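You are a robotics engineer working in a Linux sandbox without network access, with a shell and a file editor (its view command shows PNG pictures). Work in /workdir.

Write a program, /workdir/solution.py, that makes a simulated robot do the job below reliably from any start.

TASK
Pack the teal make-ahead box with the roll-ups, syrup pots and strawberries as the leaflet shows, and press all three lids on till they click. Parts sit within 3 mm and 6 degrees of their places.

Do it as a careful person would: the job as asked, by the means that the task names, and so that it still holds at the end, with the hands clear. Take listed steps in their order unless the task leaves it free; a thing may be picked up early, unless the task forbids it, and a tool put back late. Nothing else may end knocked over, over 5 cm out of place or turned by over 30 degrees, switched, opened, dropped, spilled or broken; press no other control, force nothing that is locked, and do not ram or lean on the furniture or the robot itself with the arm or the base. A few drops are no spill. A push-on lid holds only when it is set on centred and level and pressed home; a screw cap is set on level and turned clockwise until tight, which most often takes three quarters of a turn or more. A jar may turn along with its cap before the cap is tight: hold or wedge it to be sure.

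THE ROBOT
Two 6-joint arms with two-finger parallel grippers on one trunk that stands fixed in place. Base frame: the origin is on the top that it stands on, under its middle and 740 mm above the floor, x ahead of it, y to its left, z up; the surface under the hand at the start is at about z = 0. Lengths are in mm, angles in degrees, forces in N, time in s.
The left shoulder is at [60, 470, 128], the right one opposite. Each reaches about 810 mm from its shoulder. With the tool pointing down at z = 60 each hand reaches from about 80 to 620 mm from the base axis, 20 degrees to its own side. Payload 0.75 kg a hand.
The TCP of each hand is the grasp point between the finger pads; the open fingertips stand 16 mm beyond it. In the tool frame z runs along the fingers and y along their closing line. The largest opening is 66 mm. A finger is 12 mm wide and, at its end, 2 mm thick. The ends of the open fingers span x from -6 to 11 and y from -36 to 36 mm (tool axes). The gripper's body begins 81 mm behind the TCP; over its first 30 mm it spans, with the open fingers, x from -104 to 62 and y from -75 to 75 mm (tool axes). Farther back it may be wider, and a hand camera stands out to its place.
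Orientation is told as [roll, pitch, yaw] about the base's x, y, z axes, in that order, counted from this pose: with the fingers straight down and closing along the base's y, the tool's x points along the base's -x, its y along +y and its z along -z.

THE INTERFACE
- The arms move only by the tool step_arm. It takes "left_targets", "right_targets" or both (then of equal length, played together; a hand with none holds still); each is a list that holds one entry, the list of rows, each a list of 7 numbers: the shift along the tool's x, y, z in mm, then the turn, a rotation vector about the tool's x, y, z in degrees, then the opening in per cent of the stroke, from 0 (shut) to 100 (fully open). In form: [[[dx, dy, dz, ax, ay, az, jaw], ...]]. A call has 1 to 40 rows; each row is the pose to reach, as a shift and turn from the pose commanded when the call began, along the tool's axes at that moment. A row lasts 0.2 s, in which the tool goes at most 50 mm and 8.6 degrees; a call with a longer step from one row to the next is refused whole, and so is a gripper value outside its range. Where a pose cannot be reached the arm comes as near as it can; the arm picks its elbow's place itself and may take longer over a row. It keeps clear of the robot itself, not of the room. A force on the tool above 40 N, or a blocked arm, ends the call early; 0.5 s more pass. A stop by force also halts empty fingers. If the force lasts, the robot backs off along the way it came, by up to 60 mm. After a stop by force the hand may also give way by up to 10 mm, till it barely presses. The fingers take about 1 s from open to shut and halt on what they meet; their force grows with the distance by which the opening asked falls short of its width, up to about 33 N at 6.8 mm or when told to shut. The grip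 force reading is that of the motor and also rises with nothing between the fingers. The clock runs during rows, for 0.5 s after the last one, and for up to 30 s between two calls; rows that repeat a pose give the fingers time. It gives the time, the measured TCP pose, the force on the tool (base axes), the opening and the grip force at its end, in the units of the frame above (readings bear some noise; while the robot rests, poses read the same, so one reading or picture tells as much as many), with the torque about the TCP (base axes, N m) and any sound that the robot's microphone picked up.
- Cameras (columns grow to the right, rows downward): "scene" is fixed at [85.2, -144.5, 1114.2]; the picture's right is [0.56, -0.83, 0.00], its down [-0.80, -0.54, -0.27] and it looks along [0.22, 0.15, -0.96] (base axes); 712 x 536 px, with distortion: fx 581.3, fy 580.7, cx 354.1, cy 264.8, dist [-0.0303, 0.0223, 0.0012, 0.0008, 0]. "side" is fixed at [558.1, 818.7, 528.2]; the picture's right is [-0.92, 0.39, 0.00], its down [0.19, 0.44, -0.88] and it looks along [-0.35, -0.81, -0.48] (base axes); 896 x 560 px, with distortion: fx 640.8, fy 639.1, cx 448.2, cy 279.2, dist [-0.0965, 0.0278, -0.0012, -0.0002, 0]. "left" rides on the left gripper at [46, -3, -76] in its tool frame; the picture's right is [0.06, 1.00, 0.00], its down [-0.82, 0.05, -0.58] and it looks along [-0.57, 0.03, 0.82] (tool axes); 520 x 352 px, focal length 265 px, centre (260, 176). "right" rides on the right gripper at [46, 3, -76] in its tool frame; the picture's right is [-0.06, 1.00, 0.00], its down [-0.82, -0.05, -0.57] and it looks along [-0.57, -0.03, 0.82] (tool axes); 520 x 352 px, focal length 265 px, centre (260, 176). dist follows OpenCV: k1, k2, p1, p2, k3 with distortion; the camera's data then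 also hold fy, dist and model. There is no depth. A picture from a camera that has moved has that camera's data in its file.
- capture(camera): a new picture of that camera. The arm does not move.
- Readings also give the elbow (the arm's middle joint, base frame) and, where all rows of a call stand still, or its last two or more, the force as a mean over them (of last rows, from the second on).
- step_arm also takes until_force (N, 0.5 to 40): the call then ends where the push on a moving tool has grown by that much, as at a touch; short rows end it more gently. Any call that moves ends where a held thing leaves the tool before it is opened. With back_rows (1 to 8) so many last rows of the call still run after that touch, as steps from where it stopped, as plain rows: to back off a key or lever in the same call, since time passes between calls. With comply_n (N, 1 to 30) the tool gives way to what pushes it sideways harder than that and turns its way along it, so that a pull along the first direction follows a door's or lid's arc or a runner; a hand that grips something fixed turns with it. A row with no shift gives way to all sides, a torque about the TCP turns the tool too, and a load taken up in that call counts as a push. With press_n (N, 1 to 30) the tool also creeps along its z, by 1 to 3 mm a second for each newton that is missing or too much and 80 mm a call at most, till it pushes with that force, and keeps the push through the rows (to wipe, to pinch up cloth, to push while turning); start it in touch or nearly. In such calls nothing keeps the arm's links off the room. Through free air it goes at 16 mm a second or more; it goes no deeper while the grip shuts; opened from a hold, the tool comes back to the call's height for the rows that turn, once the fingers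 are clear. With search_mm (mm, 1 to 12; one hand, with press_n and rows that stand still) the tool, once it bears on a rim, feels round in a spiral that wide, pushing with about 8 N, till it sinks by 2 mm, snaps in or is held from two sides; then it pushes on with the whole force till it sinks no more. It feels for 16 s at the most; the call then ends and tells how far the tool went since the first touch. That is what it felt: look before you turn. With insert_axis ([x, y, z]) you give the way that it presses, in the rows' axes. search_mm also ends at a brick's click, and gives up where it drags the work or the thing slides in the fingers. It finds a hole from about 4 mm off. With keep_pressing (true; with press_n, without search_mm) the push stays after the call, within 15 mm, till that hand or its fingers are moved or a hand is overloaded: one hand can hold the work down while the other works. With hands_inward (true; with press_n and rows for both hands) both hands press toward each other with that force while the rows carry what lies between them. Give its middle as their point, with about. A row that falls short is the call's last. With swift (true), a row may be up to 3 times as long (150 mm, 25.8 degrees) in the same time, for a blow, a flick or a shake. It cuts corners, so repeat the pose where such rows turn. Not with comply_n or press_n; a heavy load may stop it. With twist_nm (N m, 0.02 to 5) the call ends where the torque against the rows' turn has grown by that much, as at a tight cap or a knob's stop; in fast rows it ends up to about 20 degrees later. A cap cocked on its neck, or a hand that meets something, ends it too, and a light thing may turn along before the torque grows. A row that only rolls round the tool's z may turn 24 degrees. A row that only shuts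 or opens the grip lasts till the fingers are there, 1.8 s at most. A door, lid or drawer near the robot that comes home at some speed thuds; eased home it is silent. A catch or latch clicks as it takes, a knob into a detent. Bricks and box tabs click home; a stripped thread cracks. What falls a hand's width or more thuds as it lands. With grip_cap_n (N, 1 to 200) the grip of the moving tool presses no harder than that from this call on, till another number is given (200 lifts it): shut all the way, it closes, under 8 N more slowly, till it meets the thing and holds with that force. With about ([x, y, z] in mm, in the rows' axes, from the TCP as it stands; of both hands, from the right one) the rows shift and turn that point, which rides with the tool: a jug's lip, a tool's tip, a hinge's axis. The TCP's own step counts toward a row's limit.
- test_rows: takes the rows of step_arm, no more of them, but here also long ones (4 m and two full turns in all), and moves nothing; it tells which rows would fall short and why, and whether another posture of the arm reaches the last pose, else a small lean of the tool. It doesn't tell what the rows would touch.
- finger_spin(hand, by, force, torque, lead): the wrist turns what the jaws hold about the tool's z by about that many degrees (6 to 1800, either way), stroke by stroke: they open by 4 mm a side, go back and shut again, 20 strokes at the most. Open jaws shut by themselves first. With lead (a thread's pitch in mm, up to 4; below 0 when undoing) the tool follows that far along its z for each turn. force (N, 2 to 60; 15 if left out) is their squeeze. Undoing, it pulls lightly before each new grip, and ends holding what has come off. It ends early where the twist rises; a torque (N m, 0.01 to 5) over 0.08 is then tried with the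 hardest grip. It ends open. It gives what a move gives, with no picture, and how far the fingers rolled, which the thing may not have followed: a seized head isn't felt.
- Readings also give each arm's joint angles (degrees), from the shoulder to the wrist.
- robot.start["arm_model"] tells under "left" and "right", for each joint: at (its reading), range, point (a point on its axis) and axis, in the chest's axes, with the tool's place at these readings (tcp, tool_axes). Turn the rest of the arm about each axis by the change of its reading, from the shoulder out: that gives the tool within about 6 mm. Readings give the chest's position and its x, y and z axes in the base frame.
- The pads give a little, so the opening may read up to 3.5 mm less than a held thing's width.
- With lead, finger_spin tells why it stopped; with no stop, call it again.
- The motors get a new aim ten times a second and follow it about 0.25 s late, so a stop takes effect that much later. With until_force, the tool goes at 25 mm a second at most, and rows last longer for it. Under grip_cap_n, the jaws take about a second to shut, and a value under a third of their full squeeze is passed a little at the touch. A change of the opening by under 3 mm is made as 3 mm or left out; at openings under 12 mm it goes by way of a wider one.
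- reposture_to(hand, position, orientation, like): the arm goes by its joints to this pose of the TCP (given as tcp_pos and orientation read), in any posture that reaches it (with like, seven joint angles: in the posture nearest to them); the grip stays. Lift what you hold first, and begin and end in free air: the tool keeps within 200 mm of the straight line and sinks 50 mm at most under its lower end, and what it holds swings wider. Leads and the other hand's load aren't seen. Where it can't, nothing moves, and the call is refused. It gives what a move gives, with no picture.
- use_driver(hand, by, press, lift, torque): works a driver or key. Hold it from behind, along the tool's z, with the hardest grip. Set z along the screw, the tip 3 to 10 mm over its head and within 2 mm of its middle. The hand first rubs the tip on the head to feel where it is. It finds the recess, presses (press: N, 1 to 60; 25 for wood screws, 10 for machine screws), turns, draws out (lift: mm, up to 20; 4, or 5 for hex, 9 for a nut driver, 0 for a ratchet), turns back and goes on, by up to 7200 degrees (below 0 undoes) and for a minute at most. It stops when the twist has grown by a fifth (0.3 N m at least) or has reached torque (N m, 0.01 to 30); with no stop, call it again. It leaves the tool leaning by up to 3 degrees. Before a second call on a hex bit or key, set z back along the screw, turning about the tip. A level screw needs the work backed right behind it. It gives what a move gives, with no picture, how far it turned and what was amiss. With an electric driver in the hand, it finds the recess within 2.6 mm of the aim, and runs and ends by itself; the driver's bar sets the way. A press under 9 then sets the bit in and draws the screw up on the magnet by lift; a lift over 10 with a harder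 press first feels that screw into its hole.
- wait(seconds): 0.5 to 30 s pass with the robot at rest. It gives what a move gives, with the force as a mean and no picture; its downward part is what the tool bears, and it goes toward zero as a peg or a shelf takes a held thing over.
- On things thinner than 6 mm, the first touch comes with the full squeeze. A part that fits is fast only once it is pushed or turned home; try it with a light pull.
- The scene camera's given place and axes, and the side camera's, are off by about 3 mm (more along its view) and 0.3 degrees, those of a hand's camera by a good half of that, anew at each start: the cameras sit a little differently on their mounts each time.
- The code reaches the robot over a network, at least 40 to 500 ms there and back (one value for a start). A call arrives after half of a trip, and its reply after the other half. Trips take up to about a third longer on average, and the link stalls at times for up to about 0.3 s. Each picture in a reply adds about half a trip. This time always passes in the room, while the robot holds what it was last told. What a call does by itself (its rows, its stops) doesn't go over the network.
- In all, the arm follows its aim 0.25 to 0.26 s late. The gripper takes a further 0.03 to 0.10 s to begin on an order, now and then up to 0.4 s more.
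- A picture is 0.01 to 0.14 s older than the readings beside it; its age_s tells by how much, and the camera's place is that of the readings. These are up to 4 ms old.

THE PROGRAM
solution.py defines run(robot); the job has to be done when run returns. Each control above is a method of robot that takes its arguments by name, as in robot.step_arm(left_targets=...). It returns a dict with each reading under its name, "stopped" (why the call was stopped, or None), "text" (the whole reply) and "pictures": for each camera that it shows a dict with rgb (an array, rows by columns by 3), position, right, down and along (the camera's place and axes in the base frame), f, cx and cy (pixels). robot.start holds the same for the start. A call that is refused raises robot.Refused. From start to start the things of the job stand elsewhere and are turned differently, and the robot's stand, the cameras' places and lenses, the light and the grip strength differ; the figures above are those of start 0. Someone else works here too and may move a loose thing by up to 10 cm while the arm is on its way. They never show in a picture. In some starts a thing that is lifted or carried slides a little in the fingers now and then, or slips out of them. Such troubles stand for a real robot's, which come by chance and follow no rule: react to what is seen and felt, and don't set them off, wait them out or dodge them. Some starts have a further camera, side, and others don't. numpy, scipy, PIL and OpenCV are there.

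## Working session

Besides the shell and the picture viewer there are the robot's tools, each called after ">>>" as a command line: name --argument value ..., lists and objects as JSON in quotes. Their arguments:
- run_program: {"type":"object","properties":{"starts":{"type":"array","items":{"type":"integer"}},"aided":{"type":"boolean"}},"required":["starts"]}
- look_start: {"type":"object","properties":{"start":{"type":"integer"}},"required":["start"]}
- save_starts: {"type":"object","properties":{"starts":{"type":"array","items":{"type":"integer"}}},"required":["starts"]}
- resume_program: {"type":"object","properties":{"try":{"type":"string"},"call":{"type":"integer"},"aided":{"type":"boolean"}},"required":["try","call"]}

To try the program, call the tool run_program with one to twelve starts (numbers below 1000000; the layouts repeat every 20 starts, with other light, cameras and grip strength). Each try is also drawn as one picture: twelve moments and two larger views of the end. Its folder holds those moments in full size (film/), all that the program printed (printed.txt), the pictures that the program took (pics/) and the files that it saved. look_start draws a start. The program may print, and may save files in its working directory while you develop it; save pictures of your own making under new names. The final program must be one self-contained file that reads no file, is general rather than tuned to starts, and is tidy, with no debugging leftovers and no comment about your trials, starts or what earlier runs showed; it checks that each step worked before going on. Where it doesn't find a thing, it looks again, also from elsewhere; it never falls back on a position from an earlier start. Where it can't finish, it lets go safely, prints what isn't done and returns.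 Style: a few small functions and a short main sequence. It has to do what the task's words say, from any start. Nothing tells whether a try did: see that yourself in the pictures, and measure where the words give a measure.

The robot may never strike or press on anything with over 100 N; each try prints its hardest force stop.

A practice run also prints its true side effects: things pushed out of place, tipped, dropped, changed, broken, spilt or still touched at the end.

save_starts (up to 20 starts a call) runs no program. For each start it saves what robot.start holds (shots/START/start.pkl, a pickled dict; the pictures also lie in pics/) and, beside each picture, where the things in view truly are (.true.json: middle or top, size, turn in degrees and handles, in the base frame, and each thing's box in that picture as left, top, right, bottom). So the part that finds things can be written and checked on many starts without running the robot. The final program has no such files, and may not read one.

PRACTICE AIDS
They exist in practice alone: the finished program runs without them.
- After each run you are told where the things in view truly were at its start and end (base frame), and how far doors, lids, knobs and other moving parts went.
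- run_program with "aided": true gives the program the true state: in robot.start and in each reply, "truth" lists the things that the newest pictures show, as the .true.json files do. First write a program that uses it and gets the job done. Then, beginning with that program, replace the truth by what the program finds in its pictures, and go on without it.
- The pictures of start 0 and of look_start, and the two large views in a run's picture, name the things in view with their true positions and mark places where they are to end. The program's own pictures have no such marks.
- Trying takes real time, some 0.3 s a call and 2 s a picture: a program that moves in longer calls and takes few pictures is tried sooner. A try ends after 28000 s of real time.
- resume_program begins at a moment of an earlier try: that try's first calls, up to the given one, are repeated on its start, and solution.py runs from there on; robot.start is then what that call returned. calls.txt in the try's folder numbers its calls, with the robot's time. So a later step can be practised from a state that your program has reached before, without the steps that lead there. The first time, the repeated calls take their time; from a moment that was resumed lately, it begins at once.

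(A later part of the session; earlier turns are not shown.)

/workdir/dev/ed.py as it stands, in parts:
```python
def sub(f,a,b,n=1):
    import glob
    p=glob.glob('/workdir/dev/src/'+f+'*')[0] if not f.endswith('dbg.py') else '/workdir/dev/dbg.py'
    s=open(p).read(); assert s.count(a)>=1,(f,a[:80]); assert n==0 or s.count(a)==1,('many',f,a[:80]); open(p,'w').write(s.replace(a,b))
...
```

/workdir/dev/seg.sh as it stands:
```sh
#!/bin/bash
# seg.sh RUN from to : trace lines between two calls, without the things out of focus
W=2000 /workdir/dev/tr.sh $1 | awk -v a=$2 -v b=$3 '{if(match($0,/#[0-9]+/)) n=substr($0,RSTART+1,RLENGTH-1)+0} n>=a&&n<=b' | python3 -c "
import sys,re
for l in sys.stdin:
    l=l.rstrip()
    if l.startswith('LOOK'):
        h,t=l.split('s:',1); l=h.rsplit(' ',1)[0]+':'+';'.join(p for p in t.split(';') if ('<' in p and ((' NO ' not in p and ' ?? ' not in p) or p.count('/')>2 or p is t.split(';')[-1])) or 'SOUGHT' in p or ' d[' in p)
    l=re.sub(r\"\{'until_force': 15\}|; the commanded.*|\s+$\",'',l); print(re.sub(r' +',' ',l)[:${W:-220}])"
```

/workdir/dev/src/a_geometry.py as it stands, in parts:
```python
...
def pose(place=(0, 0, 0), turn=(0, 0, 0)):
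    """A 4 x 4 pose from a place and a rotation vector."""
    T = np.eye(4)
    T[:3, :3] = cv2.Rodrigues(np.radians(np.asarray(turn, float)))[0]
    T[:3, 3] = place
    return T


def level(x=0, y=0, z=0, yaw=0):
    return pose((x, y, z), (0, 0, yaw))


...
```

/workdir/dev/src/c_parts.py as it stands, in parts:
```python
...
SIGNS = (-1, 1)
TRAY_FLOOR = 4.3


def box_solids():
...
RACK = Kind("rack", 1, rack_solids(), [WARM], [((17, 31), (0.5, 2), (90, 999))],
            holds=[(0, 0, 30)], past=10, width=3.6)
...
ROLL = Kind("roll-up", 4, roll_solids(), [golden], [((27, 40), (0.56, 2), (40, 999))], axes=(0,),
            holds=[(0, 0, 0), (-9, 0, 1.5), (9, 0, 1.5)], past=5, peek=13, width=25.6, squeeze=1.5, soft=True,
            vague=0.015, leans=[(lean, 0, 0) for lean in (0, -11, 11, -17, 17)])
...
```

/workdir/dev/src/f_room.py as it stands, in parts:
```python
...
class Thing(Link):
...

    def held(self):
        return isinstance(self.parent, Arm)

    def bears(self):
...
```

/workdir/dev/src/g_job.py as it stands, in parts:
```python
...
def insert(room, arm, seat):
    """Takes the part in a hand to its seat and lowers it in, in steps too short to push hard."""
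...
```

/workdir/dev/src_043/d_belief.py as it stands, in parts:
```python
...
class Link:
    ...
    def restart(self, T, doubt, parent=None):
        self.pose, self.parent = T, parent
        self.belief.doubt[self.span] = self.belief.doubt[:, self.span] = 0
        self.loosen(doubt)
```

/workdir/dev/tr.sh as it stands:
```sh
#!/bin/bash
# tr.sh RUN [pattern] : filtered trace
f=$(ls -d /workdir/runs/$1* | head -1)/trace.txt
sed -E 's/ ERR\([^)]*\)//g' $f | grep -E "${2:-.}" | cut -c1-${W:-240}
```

```bash
cd /workdir && time python3 dev/final.py 043 044 2>&1 | tail -40
```

```text
043100  ra(-0.7 0.3|-1.0 0.7) ro(0.5 0.4|-0.1 3.4) ro(-0.9 0.4|-1.2 0.7) ro(0.5 0.4|-0.0 1.3) ro(0.0 -0.6|-0.7 -0.1) st(1.5 -1.3|2.0 -0.8) st(0.3 0.7|0.7 0.7)
043101  ra(0.7 -0.4|0.6 0.2) ro(0.8 -1.5|1.0 3.2) ro(1.5 -0.9|1.0 -0.6) ro(-0.1 -1.1|-0.4 -0.6) ro(-0.5 0.7|-0.6 1.2) st(1.7 0.3|1.1 -0.4) st(1.1 0.3|0.7 1.0)
043102  ra(-1.1 -0.6|-1.4 -0.3) ro(1.0 0.3|0.8 1.1) ro(-0.2 -0.4|-0.9 -0.2) ro(0.1 -1.5|0.0 -0.6) ro(-0.7 -1.5|-0.8 -0.9) st(0.7 -0.6|0.6 -0.9) st(0.1 1.4|0.1 1.4)
043103  ra(-1.1 0.5|-1.0 0.5) ro(-0.3 1.4|-0.5 1.5) ro(-1.2 1.7|-1.2 1.6) ro(-0.0 1.4|-0.1 1.1) ro(-0.5 1.6|-0.7 1.6) st(0.7 -1.6|0.9 -1.2) st(2.1 1.3|1.8 1.3)
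043104  ra(-0.7 -0.0|-0.8 0.4) ro(-0.0 -0.4|-0.0 -0.5) ro(-1.4 0.1|-1.3 0.4) ro(-0.9 0.9|-0.6 1.0) ro(0.1 2.1|0.1 2.4) st(0.7 -1.6|0.5 -0.9) st(0.1 0.4|0.5 1.1)
043105  ra(0.3 0.0|0.3 1.0) ro(0.3 0.4|-0.1 3.2) ro(1.3 1.2|0.8 2.2) ro(0.9 -0.3|0.4 -0.1) ro(0.3 1.1|-0.5 2.0) st(-1.1 -2.0|-0.3 -1.9) st(0.9 0.0|0.7 -0.4)
04385  ra(-1.1 -0.0|-1.4 -0.1) ro(0.4 0.8|-0.4 1.0) ro(-2.2 0.8|-2.0 1.2) ro(1.1 0.5|0.2 0.8) ro(0.4 -0.9|-0.2 -0.7) st(1.7 -0.7|1.1 -1.1) st(2.1 0.3|1.7 0.3)
04395  ra(-0.7 -0.4|-0.4 0.1) ro(-0.7 0.5|-0.1 1.3) ro(-0.7 -1.2|-1.0 -0.5) ro(-0.7 0.5|-0.2 0.8) ro(0.3 -1.3|-0.2 -0.5) st(-0.1 -1.0|0.8 -0.7) st(-0.1 1.0|-0.0 1.5)
04396  ra(0.3 0.0|-0.1 0.3) ro(0.3 -1.2|0.8 3.1) ro(0.3 -0.8|-0.4 -0.5) ro(-1.1 -1.1|-1.7 -0.2) ro(0.3 -0.9|-0.1 -0.6) st(0.9 0.0|1.4 -0.5) st(0.9 1.0|1.0 1.1)
04398  ra(-0.6 0.0|-0.7 0.3) ro(0.7 -0.0|-1.2 -0.2) ro(1.2 -0.6|0.2 -0.2) ro(1.1 -0.8|0.5 -0.4) ro(1.2 -0.6|0.2 -0.0) st(0.9 -1.0|1.0 -1.3) st(0.9 1.0|0.9 1.2)
04399  ra(0.3 0.8|-0.0 0.8) ro(1.1 1.5|-0.1 0.4) ro(0.5 0.0|-0.5 0.3) ro(2.2 1.3|1.1 1.2) ro(0.3 -0.0|-0.3 0.0) st(-0.1 0.0|-0.7 -0.8) st(0.9 1.0|1.0 0.6)
044106  ra(0.1 0.8|-0.6 0.0) ro(1.0 -0.2|-0.4 2.9) ro(-1.0 0.0|-0.9 -0.7) ro(1.0 -1.3|-0.2 -1.9) ro(-0.2 -0.0|-0.8 -0.7) st(-0.3 -0.6|0.3 -0.1) st(0.1 0.4|0.3 1.1)
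044107  ra(0.3 0.2|0.5 0.5) ro(1.4 1.0|0.9 1.7) ro(0.2 -0.2|0.7 -0.2) ro(-0.3 -0.1|-0.1 0.2) ro(-0.9 1.3|-0.6 1.7) st(0.7 -1.6|1.0 -0.8) st(0.1 -0.6|1.1 0.6)
044108  ra(0.3 0.4|0.1 0.3) ro(-0.6 -0.3|-0.9 2.4) ro(-0.4 1.5|-0.9 1.4) ro(-0.2 0.3|-0.6 -0.3) ro(1.3 0.5|1.7 1.1) st(0.7 -0.6|0.7 -0.9) st(-0.9 1.4|-0.5 1.1)
044109  ra(-0.7 -0.4|-1.0 0.1) ro(-0.7 0.4|-1.3 2.9) ro(-0.9 -1.3|-1.7 -0.7) ro(1.1 -1.5|0.4 -0.7) ro(-0.9 -1.3|-1.5 -0.6) st(0.9 -1.0|1.0 -0.9) st(0.9 1.0|-0.1 1.2)
044110  ra(1.3 0.0|1.0 1.3) ro(-0.7 -0.2|0.3 3.7) ro(-0.7 -0.8|-1.0 0.5) ro(0.3 -0.7|0.6 0.5) ro(1.3 1.1|1.2 2.4) st(-0.1 -1.0|0.9 -0.6) st(-1.6 -2.0|-0.3 -0.2)
044111  ra(-0.1 0.4|0.0 0.7) ro(-0.4 1.2|-0.7 2.0) ro(-0.8 0.1|-1.2 -0.1) ro(0.2 -0.1|-0.3 0.0) ro(-0.4 0.1|-1.2 -0.0) st(-0.3 -1.6|0.5 -0.4) st(0.1 1.4|0.2 2.4)
044112  ra(-0.5 1.0|-0.5 1.0) ro(1.4 1.5|0.9 1.6) ro(0.5 0.6|0.3 1.0) ro(1.1 1.5|0.7 1.6) ro(-0.9 1.7|-0.5 2.2) st(0.7 -0.6|0.8 -1.4) st(1.1 1.3|0.9 1.6)
044113  ra(-0.7 -0.4|-1.0 -0.1) ro(-0.7 0.4|-0.8 2.8) ro(-1.1 -1.3|-1.7 -0.8) ro(-0.3 0.5|-0.4 0.5) ro(-0.3 -1.3|-0.8 -0.9) st(-2.1 -1.0|-1.5 -1.3) st(0.9 1.0|-0.1 0.9)
044114  ra(0.3 -0.2|-0.1 -0.1) ro(-1.7 -1.4|-1.7 2.1) ro(0.2 -0.4|0.2 -0.7) ro(-0.5 -0.8|-0.8 -0.4) ro(-0.1 -0.1|-0.5 0.3) st(0.7 0.4|1.3 -0.7) st(0.1 0.4|0.6 0.4)
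044115  ra(-1.7 0.4|-1.7 0.5) ro(0.4 0.2|-0.2 2.2) ro(-1.7 0.5|-1.7 -0.0) ro(0.1 0.3|-0.3 0.1) ro(-0.8 1.5|-0.5 1.7) st(-0.3 0.4|-0.1 0.3) st(0.1 0.4|1.0 0.2)
044117  ra(0.1 0.4|-0.4 0.7) ro(0.4 -0.3|0.1 3.3) ro(0.0 1.0|-0.4 1.1) ro(-0.6 1.3|-0.7 1.2) ro(0.4 -0.1|-0.2 -0.0) st(0.1 0.6|-0.1 -0.6) st(0.7 1.6|-0.4 1.1)
04497  ra(-0.1 1.0|-0.0 1.0) ro(0.2 -0.1|0.1 2.5) ro(-0.1 0.2|-0.4 0.4) ro(-0.6 -0.1|-0.4 0.1) ro(-0.1 0.1|-0.2 0.1) st(-0.1 -1.0|0.6 -1.0) st(-0.1 1.0|0.7 1.0)
('rack', (-54.3, 0)) 23 true [-0.26  0.17] [0.69 0.46] believed [-0.41  0.42] [0.67 0.41] diff sd [0.24 0.4 ] max 1.7
('roll-up', (-54.3, 64.15)) 23 true [0.17 0.2 ] [0.77 0.83] believed [-0.17  2.07] [0.72 1.13] diff sd [0.62 1.61] max 2.2
('roll-up', (-54.3, -64.15)) 23 true [-0.32 -0.  ] [0.94 0.85] believed [-0.67  0.24] [0.83 0.82] diff sd [0.37 0.44] max 2.3
('roll-up', (-54.3, 26.1)) 23 true [ 0.18 -0.02] [0.8  0.93] believed [-0.12  0.23] [0.59 0.82] diff sd [0.42 0.46] max 2.5
('roll-up', (-54.3, -26.1)) 23 true [-0.01  0.13] [0.66 1.07] believed [-0.33  0.5 ] [0.67 1.13] diff sd [0.41 0.39] max 2.1
('syrup pot', (82.8, 47)) 23 true [-0.38  0.01] [0.65 0.68] believed [0.09 0.27] [0.49 0.43] diff sd [0.48 0.55] max 1.6
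('syrup pot', (82.8, -47)) 23 true [-0.49  0.3 ] [0.74 0.44] believed [-0.27  0.26] [0.67 0.46] diff sd [0.47 0.43] max 1.7
('strawberry', (36.1, 47)) 23 true [ 0.36 -0.75] [0.86 0.73] believed [ 0.6  -0.83] [0.74 0.45] diff sd [0.47 0.63] max 2.3
('strawberry', (36.1, -47)) 23 true [0.47 0.68] [0.81 0.78] believed [0.54 0.92] [0.61 0.59] diff sd [0.62 0.55] max 2.6
('long divider', (8, 0)) 23 true [-0.16 -0.19] [0.38 0.33] believed [-0.29  0.2 ] [0.29 0.27] diff sd [0.35 0.29] max 1.1
('short divider', (60.7, 0)) 23 true [-0.39 -0.09] [0.51 0.45] believed [-0.05  0.16] [0.65 0.36] diff sd [0.37 0.3 ] max 1.5
real	0m2.484s
user	0m2.404s
sys	0m0.284s
```

```bash
cd /workdir && cat dev/story.py dev/berrytrue.py | head -40; grep -n "fill strawberry" runs/044_start110/trace.txt; awk '/-- fill strawberry/{f=1} f' runs/044_start110/trace.txt | grep -v "^  #" | cut -c1-220 | sed -n 1,120p
```

```text
"""story.py RUNPREFIX kind: per seat, the checks (believed rel | true) and the shifts"""
import sys, glob, re
kind = sys.argv[-1]
for pat in sys.argv[1:-1]:
  for d in sorted(glob.glob(f'/workdir/runs/{pat}*')):
    try: L = open(d + '/trace.txt').read().split('\n')
    except Exception: continue
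    cur = None
    for l in L + ['-- fill end']:
        if l.startswith('-- fill'):
            if cur: print(d.split('/')[-1].replace('_start', ':'), ' '.join(cur))
            cur = [] if l.startswith('-- fill ' + kind) else None
        elif cur is not None:
            if l.startswith('-- shift'): cur.append('SHIFT')
            elif l.startswith('PRINT'): cur.append('!' + l[15:45] + '!')
            elif l.startswith('CHECK ' + kind) and 'TRUE' in l:
                m = re.search(r'(True|False) offset \[\s*([-\d.]+)\s+([-\d.]+)\s+([-\d.]+)\s*\].*rel \[\s*([-\d.]+)\s+([-\d.]+).*TRUE in box \(([-\d.]+) ([-\d.]+) \S+ \| (\S+) tilt \S+ (\S+)', l)
                if m: cur.append('[%s %s°: %s %s | %s %s %s t%s]' % (m[2], m[4][:3], m[5], m[6], m[7], m[8], m[9].split('.')[0], m[10]))
"""berrytrue.py RUN from to : true berries in the box frame at each look"""
import sys
exec(open('/workdir/dev/lv.py').read().split("if __name__")[0])
L=looks(sys.argv[1])
for n in range(int(sys.argv[2]),int(sys.argv[3])+1):
    if n not in L: continue
    l=L[n]; T=l['truth'] or []
    b=[t for t in T if t['name']=='make-ahead box']
    if b: B=inv(level(*b[0]['centre'][:2],0,b[0]['yaw'])); by=b[0]['yaw']
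    held=[t[0]+':'+t[2] for t in l['things'] if t[2]]
    print(n,l['name'],held,[('%.1f %.1f %.0f'%tuple(carried(B,t['centre'])),round(wrap(t['yaw']-by)),t['tilt'],t['size']) for t in T if 'strawberry' in t['name']])
635:-- fill strawberry
676:-- fill strawberry
755:-- fill strawberry
-- fill strawberry
-- approach strawberry left
LOOK 195 #507 left 0.2s: box ERR(-8.7 -0.0 -0.1|0.0); rack ERR(-8.4 0.3 1.0|-0.2); roll-up ERR(-7.3 -0.1 0.5|0.7); strawberry ERR(-8.4 0.7 -0.5|1.2); strawberry <0.99/0.99/2 0.98/0.98/0> ERR(-8.3 0.4 0.3|1.2)
LOOK 196 #509 left 0.2s: box ERR(-8.8 -0.1 -0.1|0.0); roll-up ERR(-8.3 0.7 0.8|-0.2); roll-up ERR(-7.4 -0.2 0.5|0.7); strawberry ERR(-8.4 0.7 -0.5|1.1); strawberry <0.98/0.98/2 0.99/0.99/0> ERR(-8.3 0.5 0.3|1.2)
CHECK strawberry False offset [246.7    1.6   88.78] tries 0 rel [  4.6 246.7   1.6   0.1   0.  -88.8]
-- grasp strawberry left
LOOK 197 #512 left 0.1s: box ERR(-8.8 -0.1 -0.1|0.0); strawberry ERR(-8.4 0.7 -0.5|1.2); strawberry <0.94/0.94/0 0.94/0.94/0> ERR(-8.3 0.5 0.3|1.2)
LOOK 198 #516 left 0.2s: box ERR(-8.9 -0.1 -0.1|0.0); strawberry ERR(-8.4 0.7 -0.5|1.2); strawberry <0.84/0.84/2 0.84/0.84/0> ERR(-7.9 1.3 0.3|1.7)
-- insert strawberry left
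-- carry strawberry left
LOOK 199 #519 left 0.3s: box <0.98/0.80/1 0.96/0.84/0> ERR(-8.8 0.1 -0.1|0.0); rack ERR(-8.5 0.4 1.0|-0.2); pot lid ERR(-8.0 -0.9 1.4|0.0); long divider ERR(-8.6 -0.1 0.6|-0.0); short divider ERR(-7.5 -0.0 0.9|0.1); stra
LOOK 200 #520 right 0.6s: box <0.89/0.76/2 0.91/0.77/1> ERR(-8.8 0.2 -0.1|0.0); rack NO <0.31/0.40/0>; roll-up ERR(-8.6 0.6 1.2|-0.3); roll-up ERR(-8.3 1.0 0.8|-0.2); roll-up ERR(-7.4 0.1 0.5|0.7); pot lid ERR(-8.4 0.0 1
LOOK 201 #523 left 0.3s: box <0.91/0.84/1 0.91/0.84/0> ERR(-8.9 0.2 -0.0|0.0); rack ERR(-8.6 0.4 1.0|-0.2); roll-up ERR(-7.5 0.0 0.5|0.7); pot lid ERR(-8.5 0.2 1.3|0.0); long divider ERR(-8.7 0.0 0.6|-0.0); short divider
LOOK 202 #524 right 0.4s: box <0.89/0.74/0 0.90/0.74/0> ERR(-8.9 0.2 -0.0|0.0); pot lid ERR(-8.5 0.2 1.3|0.0); pot lid ERR(-8.0 -0.7 1.5|0.0); long divider ?? <0.40/0.38/0>; short divider ERR(-7.5 0.1 0.9|0.0); strawberr
LOOK 203 #527 left 0.3s: box <1.00/0.78/0 1.00/0.78/0> ERR(-8.9 0.3 -0.0|0.1); rack ERR(-8.6 0.6 1.0|-0.2); roll-up ERR(-7.5 0.2 0.5|0.7); pot lid ERR(-8.5 0.4 1.3|0.0); long divider ERR(-8.7 0.2 0.6|-0.0); short divider
LOOK 204 #528 right 0.4s: box <0.89/0.75/0 0.89/0.76/0> ERR(-8.9 0.3 -0.0|0.0); pot lid ERR(-8.5 0.4 1.3|0.0); pot lid ERR(-8.0 -0.6 1.5|0.0); strawberry ERR(-8.4 0.7 -0.5|1.2); long divider NO <0.32/0.31/0>; short divid
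-- let_go strawberry box left
-- approach strawberry right
LOOK 205 #533 right 0.5s: box <0.82/0.77/1 0.77/0.75/1> ERR(-8.2 -0.5 -0.0|0.1); rack ERR(-7.9 -0.3 1.0|-0.2); roll-up ERR(-7.7 -0.7 0.8|-0.1); roll-up ERR(-7.8 -0.3 0.7|0.0); roll-up ERR(-6.9 -0.6 0.5|0.7); pot lid ERR(
LOOK 206 #535 right 0.4s: box <0.73/0.74/6 0.78/0.78/1> ERR(-8.2 -0.3 -0.0|0.1); rack ERR(-8.0 -0.1 1.0|-0.1); roll-up ERR(-7.8 -0.5 0.8|-0.1); roll-up ERR(-7.9 -0.1 0.7|0.0); roll-up ERR(-7.0 -0.5 0.5|0.7); pot lid ERR(
LOOK 207 #536 left 0.5s: box <0.74/0.76/4 0.75/0.77/0> ERR(-8.3 -0.3 -0.0|0.1); rack ERR(-8.1 -0.1 1.0|-0.2); roll-up ERR(-8.1 0.0 1.2|-0.3); roll-up ERR(-7.8 -0.5 0.8|-0.1); roll-up ERR(-7.9 -0.1 0.7|0.0); roll-up ERR(-
CHECK strawberry True offset [0.89 0.46 0.06] tries 1 rel [-0.8 -0.4  0.5  0.  -0.   0.1] TRUE in box (37.0 46.0 4.3 | 89.0 tilt 0.0) 0
-- fill strawberry
-- approach strawberry left
LOOK 208 #539 left 0.1s: box ERR(-8.3 -0.2 -0.0|0.1); strawberry <1.00/1.00/1 1.00/1.00/0> ERR(-8.4 0.7 -0.5|1.2)
LOOK 209 #541 left 0.1s: box ERR(-8.3 -0.3 -0.0|0.1); strawberry NO <0.03/0.03/0 0.03/0.03/0 0.03/0.03/0>
PRINT Setback: the strawberry is not where it was

-- recover
LOOK 210 #544 left 0.9s: box ERR(-8.3 -0.3 -0.0|0.1); rack ERR(-8.1 -0.1 1.0|-0.1); roll-up ERR(-8.2 0.0 1.2|-0.3); roll-up ?? <0.48/0.48/0>; roll-up ERR(-8.0 -0.1 0.7|0.0); roll-up ERR(-7.1 -0.4 0.4|0.7); pot lid ERR(-7
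LOOK 211 #546 left 0.8s: box ERR(-8.3 -0.3 -0.0|0.1); rack ERR(-8.1 -0.1 1.0|-0.1); roll-up ERR(-7.8 -0.5 0.8|-0.1); roll-up ERR(-7.9 -0.1 0.7|0.0); roll-up ?? <0.38/0.38/0>; long divider ERR(-7.1 -0.5 0.6|0.0); strawber
-- approach strawberry left
LOOK 212 #548 left 0.2s: box ERR(-8.3 -0.3 -0.0|0.1); rack ERR(-8.1 -0.1 1.0|-0.1); roll-up ?? <0.44/0.44/0>; roll-up ERR(-7.0 -0.4 0.4|0.7); strawberry <0.55/0.55/3 0.84/0.84/3> d[  1.4   0.1   0.   -0.   -0.  -16.4] ER
LOOK 213 #550 left 0.2s: box NO <0.27/0.35/1>; rack ERR(-8.0 -0.1 1.0|-0.1); roll-up ERR(-7.8 -0.5 0.8|-0.1); roll-up ?? <0.40/0.40/0>; strawberry <0.77/0.77/1 0.77/0.77/0> ERR(-10.0 -1.7 -0.4|-12.5)
CHECK strawberry False offset [253.4    1.89 107.58] tries 0 rel [  90.5  236.7    1.9   -0.    -0.  -107.6]
-- grasp strawberry left
LOOK 214 #553 left 0.1s: box ERR(-8.3 -0.3 -0.0|0.1); strawberry <0.81/0.81/1 0.84/0.84/1> ERR(-10.0 -1.7 -0.4|-12.8)
LOOK 215 #557 left 0.1s: box ERR(-8.3 -0.3 -0.0|0.1); strawberry <0.80/0.80/4 0.86/0.86/2> ERR(-9.3 -1.5 0.5|-13.7)
-- insert strawberry left
-- carry strawberry left
LOOK 216 #560 left 0.5s: box <0.97/0.77/0 0.97/0.76/0> ERR(-8.2 -0.3 -0.0|0.1); rack ERR(-8.0 -0.0 1.0|-0.1); roll-up ERR(-6.9 -0.4 0.4|0.7); pot lid ERR(-6.9 -0.2 1.3|0.0); strawberry ERR(-8.0 0.1 0.3|0.8); long divider
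LOOK 217 #561 right 0.6s: box <0.90/0.79/2 0.90/0.78/1> ERR(-8.2 -0.3 -0.0|0.1); rack NO <0.33/0.32/0>; roll-up ERR(-8.1 0.1 1.2|-0.3); roll-up ERR(-7.8 -0.5 0.8|-0.1); roll-up ERR(-7.9 -0.0 0.7|0.0); pot lid ERR(-6.9 -0
LOOK 218 #564 left 0.4s: box <0.98/0.90/1 0.99/0.92/0> ERR(-8.3 -0.2 -0.0|0.1); rack ERR(-8.1 0.1 1.0|-0.1); roll-up NO <0.12/0.12/0>; roll-up ERR(-7.9 0.1 0.7|0.0); pot lid ERR(-7.3 -0.2 1.5|0.0); long divider ERR(-7.1 
LOOK 219 #565 right 0.5s: box <0.87/0.76/2 0.87/0.76/1> ERR(-8.3 -0.2 -0.0|0.1); rack NO <0.32/0.36/0>; roll-up ERR(-7.8 -0.4 0.8|-0.2); pot lid ERR(-7.0 -0.1 1.3|0.0); pot lid ERR(-7.3 -0.2 1.5|0.0); strawberry ERR(-8.1
LOOK 220 #568 left 0.4s: box <1.00/0.69/0 1.00/0.74/0> ERR(-8.4 -0.2 -0.0|0.1); rack ERR(-8.2 0.1 1.0|-0.1); roll-up ERR(-8.1 0.0 0.7|0.0); pot lid ERR(-7.3 -0.2 1.6|0.0); long divider ERR(-7.2 -0.3 0.6|0.0); short divid
LOOK 221 #569 right 0.5s: box <0.85/0.75/2 0.86/0.74/1> ERR(-8.4 -0.2 -0.0|0.1); rack ERR(-8.2 0.1 1.0|-0.1); roll-up ERR(-7.9 -0.4 0.8|-0.1); pot lid ERR(-7.0 -0.1 1.3|0.0); pot lid ERR(-7.3 -0.2 1.6|0.0); strawberry ER
-- let_go strawberry box left
-- approach strawberry left
LOOK 222 #574 left 0.5s: box <0.98/0.80/5 0.97/0.81/1> d[-0.3 -1.4 -0.   0.  -0.   0.4] ERR(-7.9 -0.7 -0.1|0.6); rack ERR(-7.1 -0.4 1.0|0.3); roll-up ERR(-7.2 -0.8 1.2|0.2); roll-up ERR(-7.9 -0.6 0.8|0.3); roll-up ERR(-7
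LOOK 223 #576 left 0.4s: box <0.95/0.77/1 0.92/0.78/0> ERR(-7.9 -0.3 -0.0|0.5); rack ERR(-7.1 -0.0 1.0|0.3); roll-up ERR(-7.1 -0.8 0.4|0.2); pot lid ERR(-8.1 -0.7 1.6|0.0); strawberry ERR(-7.4 -0.6 0.3|1.5); long divider
LOOK 224 #577 right 0.5s: box <0.89/0.80/1 0.90/0.80/1> ERR(-8.0 -0.3 -0.1|0.5); rack NO <0.32/0.31/0>; roll-up ERR(-7.3 -0.4 1.2|0.2); roll-up ERR(-8.0 -0.2 0.7|0.3); roll-up ?? <0.36/0.36/0>; pot lid ERR(-8.1 0.2 1.3|0
CHECK strawberry True offset [0.68 0.54 1.23] tries 1 rel [ 0.4  0.6  0.4 -0.1 -0.5  1.1] TRUE in box (34.0 -49.0 4.3 | 105.0 tilt 0.0) 29
LOOK 225 #580 left 0.8s: box <0.82/0.74/5 0.83/0.75/2> ERR(-8.0 -0.1 -0.1|0.6); rack <0.84/0.83/1 0.84/0.83/0> ERR(-7.2 0.1 1.0|0.3); roll-up <0.88/0.88/1 0.89/0.89/0> ERR(-7.3 -0.3 1.2|0.2); roll-up <0.65/0.65/0 0.65/0.
LOOK 226 #583 right 0.7s: box <0.82/0.72/5 0.82/0.73/3> ERR(-8.0 -0.1 -0.1|0.6); rack <0.72/0.66/2 0.74/0.66/1> ERR(-7.2 0.1 1.0|0.3); roll-up <0.61/0.60/0 0.64/0.64/0> ERR(-7.3 -0.3 1.1|0.2); roll-up <0.66/0.65/0 0.67/0
CHECK strawberry False offset [ 1.07  0.76 11.17] tries 1 rel [-0.1  1.1  0.6 -0.1 -0.6 11.2] TRUE in box (34.0 -49.0 4.3 | 105.0 tilt 0.0) 29
-- fill roll-up
LOOK 227 #586 left 1.3s: box ERR(-8.0 -0.1 -0.1|0.6); box lid ERR(-6.3 0.2 -0.4|-0.0); rack ERR(-7.2 0.1 1.0|0.3); roll-up ERR(-7.3 -0.3 1.1|0.2); roll-up ERR(-8.0 -0.1 0.7|0.4); roll-up ERR(-7.1 -0.1 0.6|0.4); pot lid E
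LOOK 228 #591 left 1.5s: box ERR(-8.0 -0.2 -0.1|0.6); box lid ERR(-6.3 0.2 -0.4|-0.0); rack ERR(-7.2 0.1 1.0|0.3); roll-up ERR(-7.3 -0.3 1.1|0.2); roll-up ERR(-8.0 -0.1 0.7|0.4); roll-up ERR(-7.1 -0.2 0.6|0.4); pot lid E
LOOK 229 #593 left 1.1s: box ERR(-7.9 -0.2 -0.1|0.6); rack ERR(-7.2 0.1 1.0|0.3); roll-up ERR(-7.2 -0.4 1.2|0.2); roll-up ERR(-7.9 -0.1 0.7|0.4); roll-up ERR(-7.1 -0.2 0.6|0.5); pot lid ERR(-7.9 -0.6 1.6|0.0); strawberry
-- approach roll-up left
LOOK 230 #596 left 0.5s: box <0.86/0.81/3 0.86/0.80/0> ERR(-7.9 -0.1 -0.1|0.6); box lid ERR(-6.3 0.2 -0.4|0.0); rack ERR(-7.2 0.2 1.0|0.3); roll-up ERR(-7.2 -0.4 1.2|0.2); roll-up ERR(-8.0 -0.1 0.7|0.4); roll-up ERR(-7.1
LOOK 231 #598 left 0.5s: box <0.90/0.83/1 0.92/0.84/0> ERR(-7.9 -0.1 -0.1|0.6); rack <0.92/0.85/0 0.95/0.87/0> ERR(-7.2 0.2 1.0|0.4); box lid ERR(-6.3 0.2 -0.4|0.1); roll-up NO <0.20/0.20/0>; roll-up ERR(-7.9 -0.0 0.7|0.
LOOK 232 #599 right 0.5s: box <0.84/0.78/2 0.87/0.78/1> ERR(-7.9 -0.1 -0.1|0.6); roll-up ERR(-7.2 -0.4 1.2|0.2); roll-up ERR(-7.9 -0.0 0.7|0.4); roll-up ERR(-7.1 -0.1 0.6|0.5); roll-up d[ 0.9  1.   2.6  0.  -0.   0. ] ER
CHECK roll-up True offset [1.54 1.13 0.03] tries 3 rel [ 0.6 -2.9  1.1 -0.  -0.  -0. ] TRUE in box (-55.0 64.0 21.0 | 1.0 tilt 0.0) 13
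-- fill strawberry
-- approach strawberry right
LOOK 233 #602 right 0.5s: box <0.79/0.77/2 0.79/0.77/1> ERR(-7.9 -0.1 -0.1|0.6); rack ERR(-7.2 0.2 1.0|0.4); roll-up ERR(-7.2 -0.4 1.2|0.2); roll-up ?? <0.48/0.48/0>; roll-up ERR(-7.1 -0.1 0.6|0.5); pot lid ERR(-7.7 0.3 
LOOK 234 #604 right 0.4s: box <1.00/0.93/1 1.00/0.93/1> ERR(-7.9 -0.1 -0.1|0.6); rack ERR(-7.2 0.2 1.0|0.4); roll-up ERR(-7.2 -0.3 1.2|0.2); roll-up ERR(-7.1 -0.1 0.6|0.5); roll-up NO <0.16/0.16/0>; pot lid ERR(-7.7 -0.6
LOOK 235 #605 left 0.5s: box <0.91/0.85/2 0.91/0.85/0> ERR(-7.9 -0.1 -0.1|0.6); rack ERR(-7.2 0.2 1.0|0.4); roll-up ERR(-7.2 -0.3 1.2|0.2); roll-up ERR(-7.9 -0.0 0.7|0.4); roll-up ERR(-7.1 -0.1 0.6|0.5); roll-up ?? <0.37
CHECK strawberry False offset [ 0.26  1.11 21.86] tries 1 rel [-0.1  0.2  0.8 -0.2 -0.9 21.8] TRUE in box (34.0 -49.0 4.3 | 105.0 tilt 0.0) 29
-- shift strawberry right
-- grasp strawberry right
LOOK 236 #608 right 0.3s: box ERR(-7.9 -0.1 -0.1|0.6); rack ERR(-7.2 0.2 1.0|0.4); roll-up ERR(-7.2 -0.4 1.2|0.2); roll-up ERR(-7.1 -0.1 0.6|0.5); pot lid ERR(-7.7 -0.6 1.5|0.0); strawberry ERR(-7.3 -0.4 0.4|1.8); long d
LOOK 237 #612 right 0.3s: box <0.80/0.81/0 0.80/0.81/0> ERR(-7.7 -0.4 -0.1|0.6); rack ERR(-7.0 -0.1 1.0|0.3); roll-up ERR(-7.0 -0.6 1.1|0.2); roll-up ERR(-6.9 -0.4 0.6|0.4); pot lid ERR(-7.5 -0.9 1.5|0.0); long divider E
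LOOK 238 #613 left 0.5s: box <0.92/0.85/2 0.90/0.85/0> ERR(-7.9 -0.5 -0.1|0.6); rack ERR(-7.2 -0.2 1.0|0.3); roll-up ERR(-7.3 -0.7 1.1|0.2); roll-up ERR(-7.0 -0.4 0.7|0.4); roll-up ERR(-7.2 -0.5 0.6|0.5); roll-up ?? <0.3
-- let_go strawberry box right
-- approach strawberry right
LOOK 239 #619 right 0.5s: box <0.92/0.83/2 0.92/0.83/2> ERR(-7.8 -0.6 -0.1|0.5); rack ERR(-7.0 -0.3 1.0|0.3); roll-up ERR(-7.0 -0.8 1.1|0.1); roll-up ERR(-6.7 -0.6 0.8|0.3); roll-up ERR(-7.0 -0.6 0.6|0.3); roll-up ?? <0.
LOOK 240 #621 right 0.5s: box <0.87/0.79/1 0.81/0.81/3> ERR(-7.9 -0.4 -0.1|0.6); rack ERR(-7.1 -0.1 1.0|0.3); roll-up ERR(-7.1 -0.6 1.1|0.1); roll-up ERR(-6.8 -0.3 0.8|0.3); roll-up ERR(-7.1 -0.4 0.6|0.4); pot lid ERR(-7
LOOK 241 #622 left 0.5s: box <0.92/0.83/3 0.93/0.86/0> ERR(-8.0 -0.5 -0.1|0.6); rack ERR(-7.3 -0.1 1.0|0.3); roll-up ERR(-7.3 -0.7 1.1|0.2); roll-up ERR(-7.0 -0.4 0.8|0.3); roll-up ERR(-7.2 -0.5 0.6|0.4); roll-up ?? <0.4
CHECK strawberry False offset [2.42 0.26 4.36] tries 2 rel [ 1.5  1.9  0.2 -0.  -0.1 -4.4] TRUE in box (33.0 -46.0 4.3 | 83.0 tilt 0.0) 29
-- shift strawberry right
-- grasp strawberry right
LOOK 242 #625 right 0.4s: box ERR(-8.0 -0.4 -0.1|0.6); rack ERR(-7.3 -0.1 1.0|0.3); roll-up ERR(-7.3 -0.6 1.1|0.2); roll-up ERR(-7.0 -0.3 0.8|0.3); roll-up ERR(-7.3 -0.4 0.6|0.4); pot lid ERR(-7.8 -0.1 1.3|0.0); pot lid 
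LOOK 243 #629 right 0.4s: box <1.00/0.90/1 1.00/0.89/0> ERR(-7.8 -0.4 -0.1|0.6); rack ERR(-7.1 -0.1 1.0|0.3); roll-up ERR(-7.1 -0.6 1.1|0.2); roll-up ERR(-7.1 -0.4 0.5|0.4); pot lid ERR(-7.5 -1.0 1.5|0.0); strawberry ERR
LOOK 244 #630 left 0.5s: box <0.96/0.88/2 0.98/0.90/0> ERR(-7.8 -0.5 -0.1|0.6); rack ERR(-7.0 -0.2 1.0|0.3); roll-up ERR(-7.1 -0.7 1.1|0.2); roll-up ERR(-6.8 -0.4 0.7|0.3); roll-up ERR(-7.1 -0.5 0.5|0.4); roll-up ?? <0.4
-- let_go strawberry box right
-- approach strawberry right
LOOK 245 #636 right 0.5s: box <0.92/0.82/4 0.93/0.82/3> ERR(-8.2 -0.5 -0.1|0.5); rack ERR(-7.3 -0.2 1.0|0.2); roll-up ERR(-7.3 -0.6 1.1|0.1); roll-up ERR(-7.0 -0.4 0.8|0.2); roll-up ERR(-7.3 -0.5 0.5|0.3); roll-up ?? <0.
LOOK 246 #638 right 0.5s: box <0.87/0.78/3 0.84/0.80/2> ERR(-8.1 -0.2 -0.1|0.5); rack ERR(-7.2 0.1 1.0|0.3); roll-up ERR(-7.3 -0.4 1.1|0.1); roll-up ERR(-7.0 -0.2 0.8|0.3); roll-up ERR(-7.3 -0.2 0.5|0.3); pot lid ERR(-7.
LOOK 247 #639 left 0.5s: box <0.92/0.84/3 0.93/0.87/0> ERR(-7.9 -0.3 -0.1|0.5); rack ERR(-7.1 -0.0 1.0|0.3); roll-up ERR(-7.1 -0.5 1.1|0.1); roll-up ERR(-6.9 -0.3 0.8|0.3); roll-up ERR(-7.2 -0.3 0.5|0.3); roll-up NO <0.3
CHECK strawberry True offset [0.39 0.5  1.57] tries 3 rel [-0.3  0.3  0.4 -0.3 -0.3 -1.5] TRUE in box (34.0 -49.0 4.3 | 86.0 tilt 0.0) 29
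-- fill box lid
-- approach box lid right
LOOK 248 #642 right 0.3s: box ERR(-7.9 -0.2 -0.1|0.5); long divider ERR(-6.7 -0.2 0.6|0.4); box lid <0.93/0.93/1 0.93/0.93/0> ERR(-6.3 0.1 -0.4|0.2)
LOOK 249 #644 right 0.2s: box ERR(-7.9 -0.1 -0.0|0.5); box lid <0.89/0.89/1 0.90/0.90/0> ERR(-6.3 0.1 -0.5|0.3)
CHECK box lid False offset [364.83 -44.94   0.26] tries 0 rel [294.7 215.  -45.    0.1  -0.  179.8]
-- grasp box lid right
LOOK 250 #647 right 0.2s: box lid <0.99/0.99/1 0.99/0.99/0> ERR(-6.3 0.1 -0.5|0.2)
LOOK 251 #651 right 0.1s: box lid <0.99/0.99/1 0.99/0.99/0> ERR(-6.2 0.1 -0.3|0.3)
-- insert box lid right
-- carry box lid right
LOOK 252 #654 right 0.3s: box <0.96/0.96/0 0.96/0.96/0> ERR(-8.0 -0.1 -0.0|0.5); rack ?? <0.43/0.42/0>; box lid <0.93/0.93/0 0.93/0.93/0> ERR(-6.6 0.1 0.0|0.3)
LOOK 253 #655 left 0.5s: box <0.93/0.87/3 0.94/0.88/1> ERR(-8.0 -0.1 -0.0|0.5); rack ERR(-7.2 0.2 1.0|0.2); roll-up ERR(-7.2 -0.2 1.1|0.1); roll-up ERR(-6.9 -0.1 0.8|0.2); roll-up ERR(-7.2 -0.1 0.5|0.3); roll-up ?? <0.46
LOOK 254 #657 right 0.1s: box ?? <->; box lid <0.41/0.41/3 0.79/0.79/3> d[ 2.2 -0.1 -9.2 -0.  -0.8  0.2] ERR(-7.4 2.1 2.4|-0.3)
LOOK 255 #658 left 0.3s: box <1.00/0.92/1 0.99/0.93/0> ERR(-8.0 -0.2 -0.0|0.5); roll-up ERR(-7.2 -0.3 1.1|0.1); roll-up ?? <0.44/0.44/0>; roll-up ERR(-7.2 -0.2 0.5|0.3); roll-up NO <0.12/0.12/0>; box lid <0.71/0.71/0 0.7
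LOOK 256 #661 right 0.1s: box ?? <->; box lid <0.68/0.68/0 0.89/0.89/0> d[-1.8  0.  -1.9  0.   0.1  0. ] ERR(-6.4 0.2 -0.5|-0.4)
LOOK 257 #662 left 0.2s: box <0.99/0.99/0 0.99/0.99/0> ERR(-8.0 -0.2 -0.0|0.5); box lid <0.84/0.84/0 0.87/0.87/0> ERR(-6.4 0.3 -0.4|-0.4)
LOOK 258 #665 right 0.1s: box ?? <->; box lid <0.86/0.86/1 0.88/0.88/0> ERR(-6.9 0.2 -0.2|0.4)
LOOK 259 #666 left 0.2s: box <0.99/0.99/0 0.99/0.99/0> ERR(-8.0 -0.4 -0.0|0.5); box lid <0.79/0.79/1 0.88/0.88/0> ERR(-7.0 0.0 0.1|0.4) OFF [0.6 1.7 0.2]
-- let_go box lid box right
-- approach box lid left
LOOK 260 #672 left 0.1s: box ?? <->; box lid <0.96/0.96/1 0.95/0.95/0> ERR(-7.0 -0.8 -0.7|0.3)
LOOK 261 #674 left 0.1s: box ?? <->; box lid <0.99/0.99/0 0.99/0.99/0> ERR(-7.0 -0.9 -0.8|0.3)
LOOK 262 #675 right 0.2s: box <0.95/0.95/1 0.95/0.95/0> ERR(-7.5 -0.4 -0.0|0.5); box lid ERR(-7.1 -0.6 -0.5|0.3)
CHECK box lid True offset [0.56 0.21 0.41] tries 1 rel [  0.2  -0.5  -0.    0.5   0.4 179.8] TRUE in box (0.0 -1.0 49.5 | 0.0 tilt 0.0) 0
-- press box lid left
PRINT The box is packed and its three lids have clicked.
```

```bash
cd /workdir && python3 dev/berrytrue.py 044_start110 205 224; W=200 dev/seg.sh 044_start110 537 560 | cut -c1-200
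```

```text
205 right [] [('-284.0 52.0 21', 0, 0, [43.0, 33.0, 32.0]), ('37.0 46.0 20', 89, 0, [43.0, 33.0, 32.0])]
206 right [] [('-284.0 52.0 21', 0, 0, [43.0, 33.0, 32.0]), ('37.0 46.0 20', 89, 0, [43.0, 33.0, 32.0])]
207 left [] [('-284.0 52.0 21', 0, 0, [43.0, 33.0, 32.0]), ('37.0 46.0 20', 89, 0, [43.0, 33.0, 32.0])]
208 left [] [('-284.0 52.0 21', 0, 0, [43.0, 33.0, 32.0]), ('37.0 46.0 20', 89, 0, [43.0, 33.0, 32.0])]
209 left [] [('-227.0 47.0 21', -12, 29, [43.0, 33.0, 32.0]), ('37.0 46.0 20', 89, 0, [43.0, 33.0, 32.0])]
210 left [] [('-202.0 45.0 22', -5, 29, [43.0, 33.0, 32.0]), ('37.0 46.0 20', 89, 0, [43.0, 33.0, 32.0])]
211 left [] [('-202.0 45.0 22', -5, 29, [43.0, 33.0, 32.0]), ('37.0 46.0 20', 89, 0, [43.0, 33.0, 32.0])]
212 left [] [('-202.0 45.0 22', -5, 29, [43.0, 33.0, 32.0]), ('37.0 46.0 20', 89, 0, [43.0, 33.0, 32.0])]
213 left [] [('-202.0 45.0 22', -5, 29, [43.0, 33.0, 32.0]), ('37.0 46.0 20', 89, 0, [43.0, 33.0, 32.0])]
214 left [] [('-202.0 45.0 22', -5, 29, [43.0, 33.0, 32.0]), ('37.0 46.0 20', 89, 0, [43.0, 33.0, 32.0])]
215 left ['strawberry:left'] [('-201.0 44.0 46', -5, 29, [43.0, 33.0, 32.0]), ('37.0 46.0 20', 89, 0, [43.0, 33.0, 32.0])]
216 left ['strawberry:left'] [('36.0 -50.0 115', 104, 29, [43.0, 33.0, 32.0]), ('37.0 46.0 20', 89, 0, [43.0, 33.0, 32.0])]
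217 right ['strawberry:left'] [('36.0 -50.0 115', 104, 29, [43.0, 33.0, 32.0]), ('37.0 46.0 20', 89, 0, [43.0, 33.0, 32.0])]
218 left ['strawberry:left'] [('36.0 -50.0 33', 105, 29, [43.0, 33.0, 32.0]), ('37.0 46.0 20', 89, 0, [43.0, 33.0, 32.0])]
219 right ['strawberry:left'] [('36.0 -50.0 32', 105, 29, [43.0, 33.0, 32.0]), ('37.0 46.0 20', 89, 0, [43.0, 33.0, 32.0])]
220 left ['strawberry:left'] [('35.0 -48.0 20', 104, 29, [43.0, 33.0, 32.0]), ('37.0 46.0 20', 89, 0, [43.0, 33.0, 32.0])]
221 right ['strawberry:left'] [('35.0 -48.0 20', 104, 29, [43.0, 33.0, 32.0]), ('37.0 46.0 20', 89, 0, [43.0, 33.0, 32.0])]
222 left [] [('34.0 -49.0 20', 105, 29, [43.0, 33.0, 32.0]), ('36.0 46.0 20', 89, 0, [43.0, 33.0, 32.0])]
223 left [] [('34.0 -49.0 20', 105, 29, [43.0, 33.0, 32.0]), ('36.0 46.0 20', 89, 0, [43.0, 33.0, 32.0])]
224 right [] [('34.0 -49.0 20', 105, 29, [43.0, 33.0, 32.0]), ('36.0 46.0 20', 89, 0, [43.0, 33.0, 32.0])]
 #537 t=833 r (221.2 -204.9 211.6 | -69.9 tilt 31.8) o65.6 F[1.2, 0.9, 0.5] g0.0 miss [ 1.8 -0.5 -0.1]
 #538 t=838 l (277.3 311.7 139.8 | 1.4 tilt 0.1) o65.9 F[2.1, -1.1, 0.2] g0.0 miss [0.7 0.3 1.1]
LOOK 208 #539 left: strawberry <1.00/1.00/1 1.00/1.00/0>
 #540 t=839 l (242.0 309.2 98.4 | 1.0 tilt 0.3) o65.9 F[1.0, -1.2, 1.0] g0.0 miss [ 0.4 -1.4 2.4]
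LOOK 209 #541 left: strawberry NO <0.03/0.03/0 0.03/0.03/0 0.03/0.03/0>
PRINT Setback: the strawberry is not where it was
-- recover
 #542 t=841 l (238.5 311.7 162.1 | 0.9 tilt 0.3) o65.9 F[0.0, -0.2, -1.2] g0.0
 #543 t=845 l (282.0 408.7 216.6 | 69.4 tilt 7.1) o65.9 F[0.3, -0.3, -1.9] g0.0 miss [-2.1 0.8 -1.1]
LOOK 210 #544 left: strawberry d[-1.5 -0.1 -0. -0. -0. 8.1]; SOUGHT strawberry (235.5 230.4 5.8 | -115.7 tilt 0.0)
 #545 t=851 l (135.1 202.7 212.3 | -163.6 tilt 6.8) o65.9 F[0.1, 1.3, -0.9] g0.1 miss [ 0.9 -0.6 -1.1]
LOOK 211 #546 left: strawberry d[ 0.5 -1.5 -0. 0. 0. -1. ]; SOUGHT strawberry (236.0 227.5 5.8 | -91.8 tilt 0.0)
-- approach strawberry left
 #547 t=860 l (267.2 227.6 138.8 | -2.0 tilt 0.2) o65.9 F[0.3, 0.6, 0.6] g0.1 miss [-0.8 1.1 -0.9]
LOOK 212 #548 left: strawberry <0.55/0.55/3 0.84/0.84/3> d[ 1.4 0.1 0. -0. -0. -16.4]
 #549 t=862 l (233.8 228.0 97.0 | -18.0 tilt 0.2) o65.9 F[2.1, -2.2, -0.1] g0.1 miss [0.6 1. 1. ]
LOOK 213 #550 left: strawberry <0.77/0.77/1 0.77/0.77/0>
CHECK strawberry False offset [253.4 1.89 107.58] tries 0 rel [ 90.5 236.7 1.9 -0. -0. -107.6]
-- grasp strawberry left
 #551 t=863 l (233.6 228.0 97.2 | -18.3 tilt 0.1) o60.0 F[1.3, -2.2, -0.8] g0.0
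 #552 t=866 l (233.0 226.6 58.6 | -17.6 tilt 0.3) o60.0 F[-0.6, 0.0, 1.2] g0.0 miss [-0.1 -0.7 -1.2]
LOOK 214 #553 left: strawberry <0.81/0.81/1 0.84/0.84/1>
 #554 t=868 l (232.0 226.5 26.1 | -17.9 tilt 0.2) o60.0 F[-0.2, -0.2, 1.0] g0.0 miss [-1.2 -0.8 -0.5]
 #555 t=870 l (231.0 226.5 24.6 | -18.1 tilt 0.1) o40.3 F[1.3, -1.1, 2.1] g4.1 {'grip_cap_n': 5}
 #556 t=872 l (230.8 226.6 49.2 | -18.1 tilt 0.3) o40.3 F[0.7, -0.8, -2.9] g4.7 miss [-0.2 0.1 -0.3]
LOOK 215 #557 left: strawberry <0.80/0.80/4 0.86/0.86/2>
-- insert strawberry left
-- carry strawberry left
 #558 t=875 l (231.4 226.3 120.3 | -18.3 tilt 0.1) o40.3 F[0.5, 0.3, -2.8] g4.9 miss [-0.4 -0.4 0.3]
 #559 t=880 l (144.6 -14.5 119.3 | 90.5 tilt 0.1) o40.3 F[-1.0, 4.2, -0.9] g4.6 miss [-1.4 0.2 -0.7]
LOOK 216 #560 left: box <0.97/0.77/0 0.97/0.76/0>; strawberry <0.79/0.79/1 0.83/0.83/1>
```

```bash
cd /workdir && python3 dev/lv.py 044_start110 208,209,212,213,215,223 3 1.0 raw && echo ok
```

```text
ok
```

View /workdir/w/s.png

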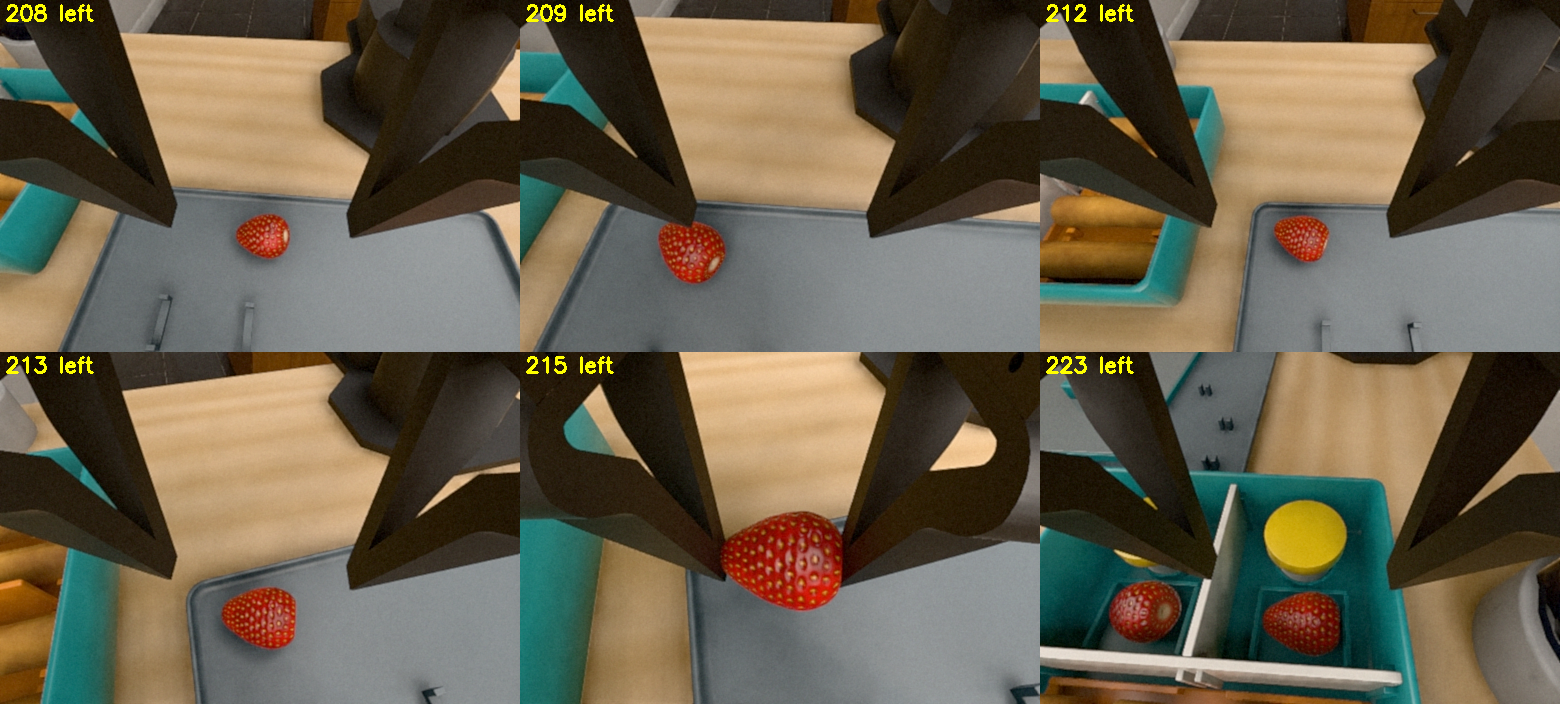

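```bash
cd /workdir && cp -r dev/src dev/src_044 && python3 - <<'E'
import sys; sys.path.insert(0,'/workdir/dev')
from ed import *
sub('c_', 'TRAY_FLOOR = 4.3\n', 'TRAY_FLOOR = 4.3\nCRADLES = (64.15, -64.15, 26.1, -26.1)    # where the roll-ups lie across the rack\n')
sub('f_', '''    def held(self):
        return isinstance(self.parent, Arm)
''', '''    def nestle(self):
        """Takes a roll-up on the rack to lie in the middle of its cradle, whatever its shaded side suggests."""
        if self.kind is ROLL and isinstance(self.parent, Thing) and self.parent.kind is RACK:
            for y in CRADLES:
                if abs(self.pose[1, 3] - y) < 5:
                    self.restart(level(y=y - self.pose[1, 3]) @ self.pose, 0, self.parent)

    def held(self):
        return isinstance(self.parent, Arm)
''')
E
grep -n "def level" -A8 dev/src/a_geometry.py; grep -n "def variances" -A4 dev/src/a_geometry.py
```

```text
33:def level(x=0, y=0, z=0, yaw=0):
34-    return pose((x, y, z), (0, 0, yaw))
35-
36-
37-def twist(T):
38-    """The place and the rotation vector of a pose, as six numbers."""
39-    return np.r_[T[:3, 3], Rotation.from_matrix(T[:3, :3]).as_rotvec(degrees=True)]
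40-
41-
81:def variances(*spreads):
82-    return np.diag(np.square(np.array(spreads, float)))
83-
84-
85-def block(xs, ys, zs):
```

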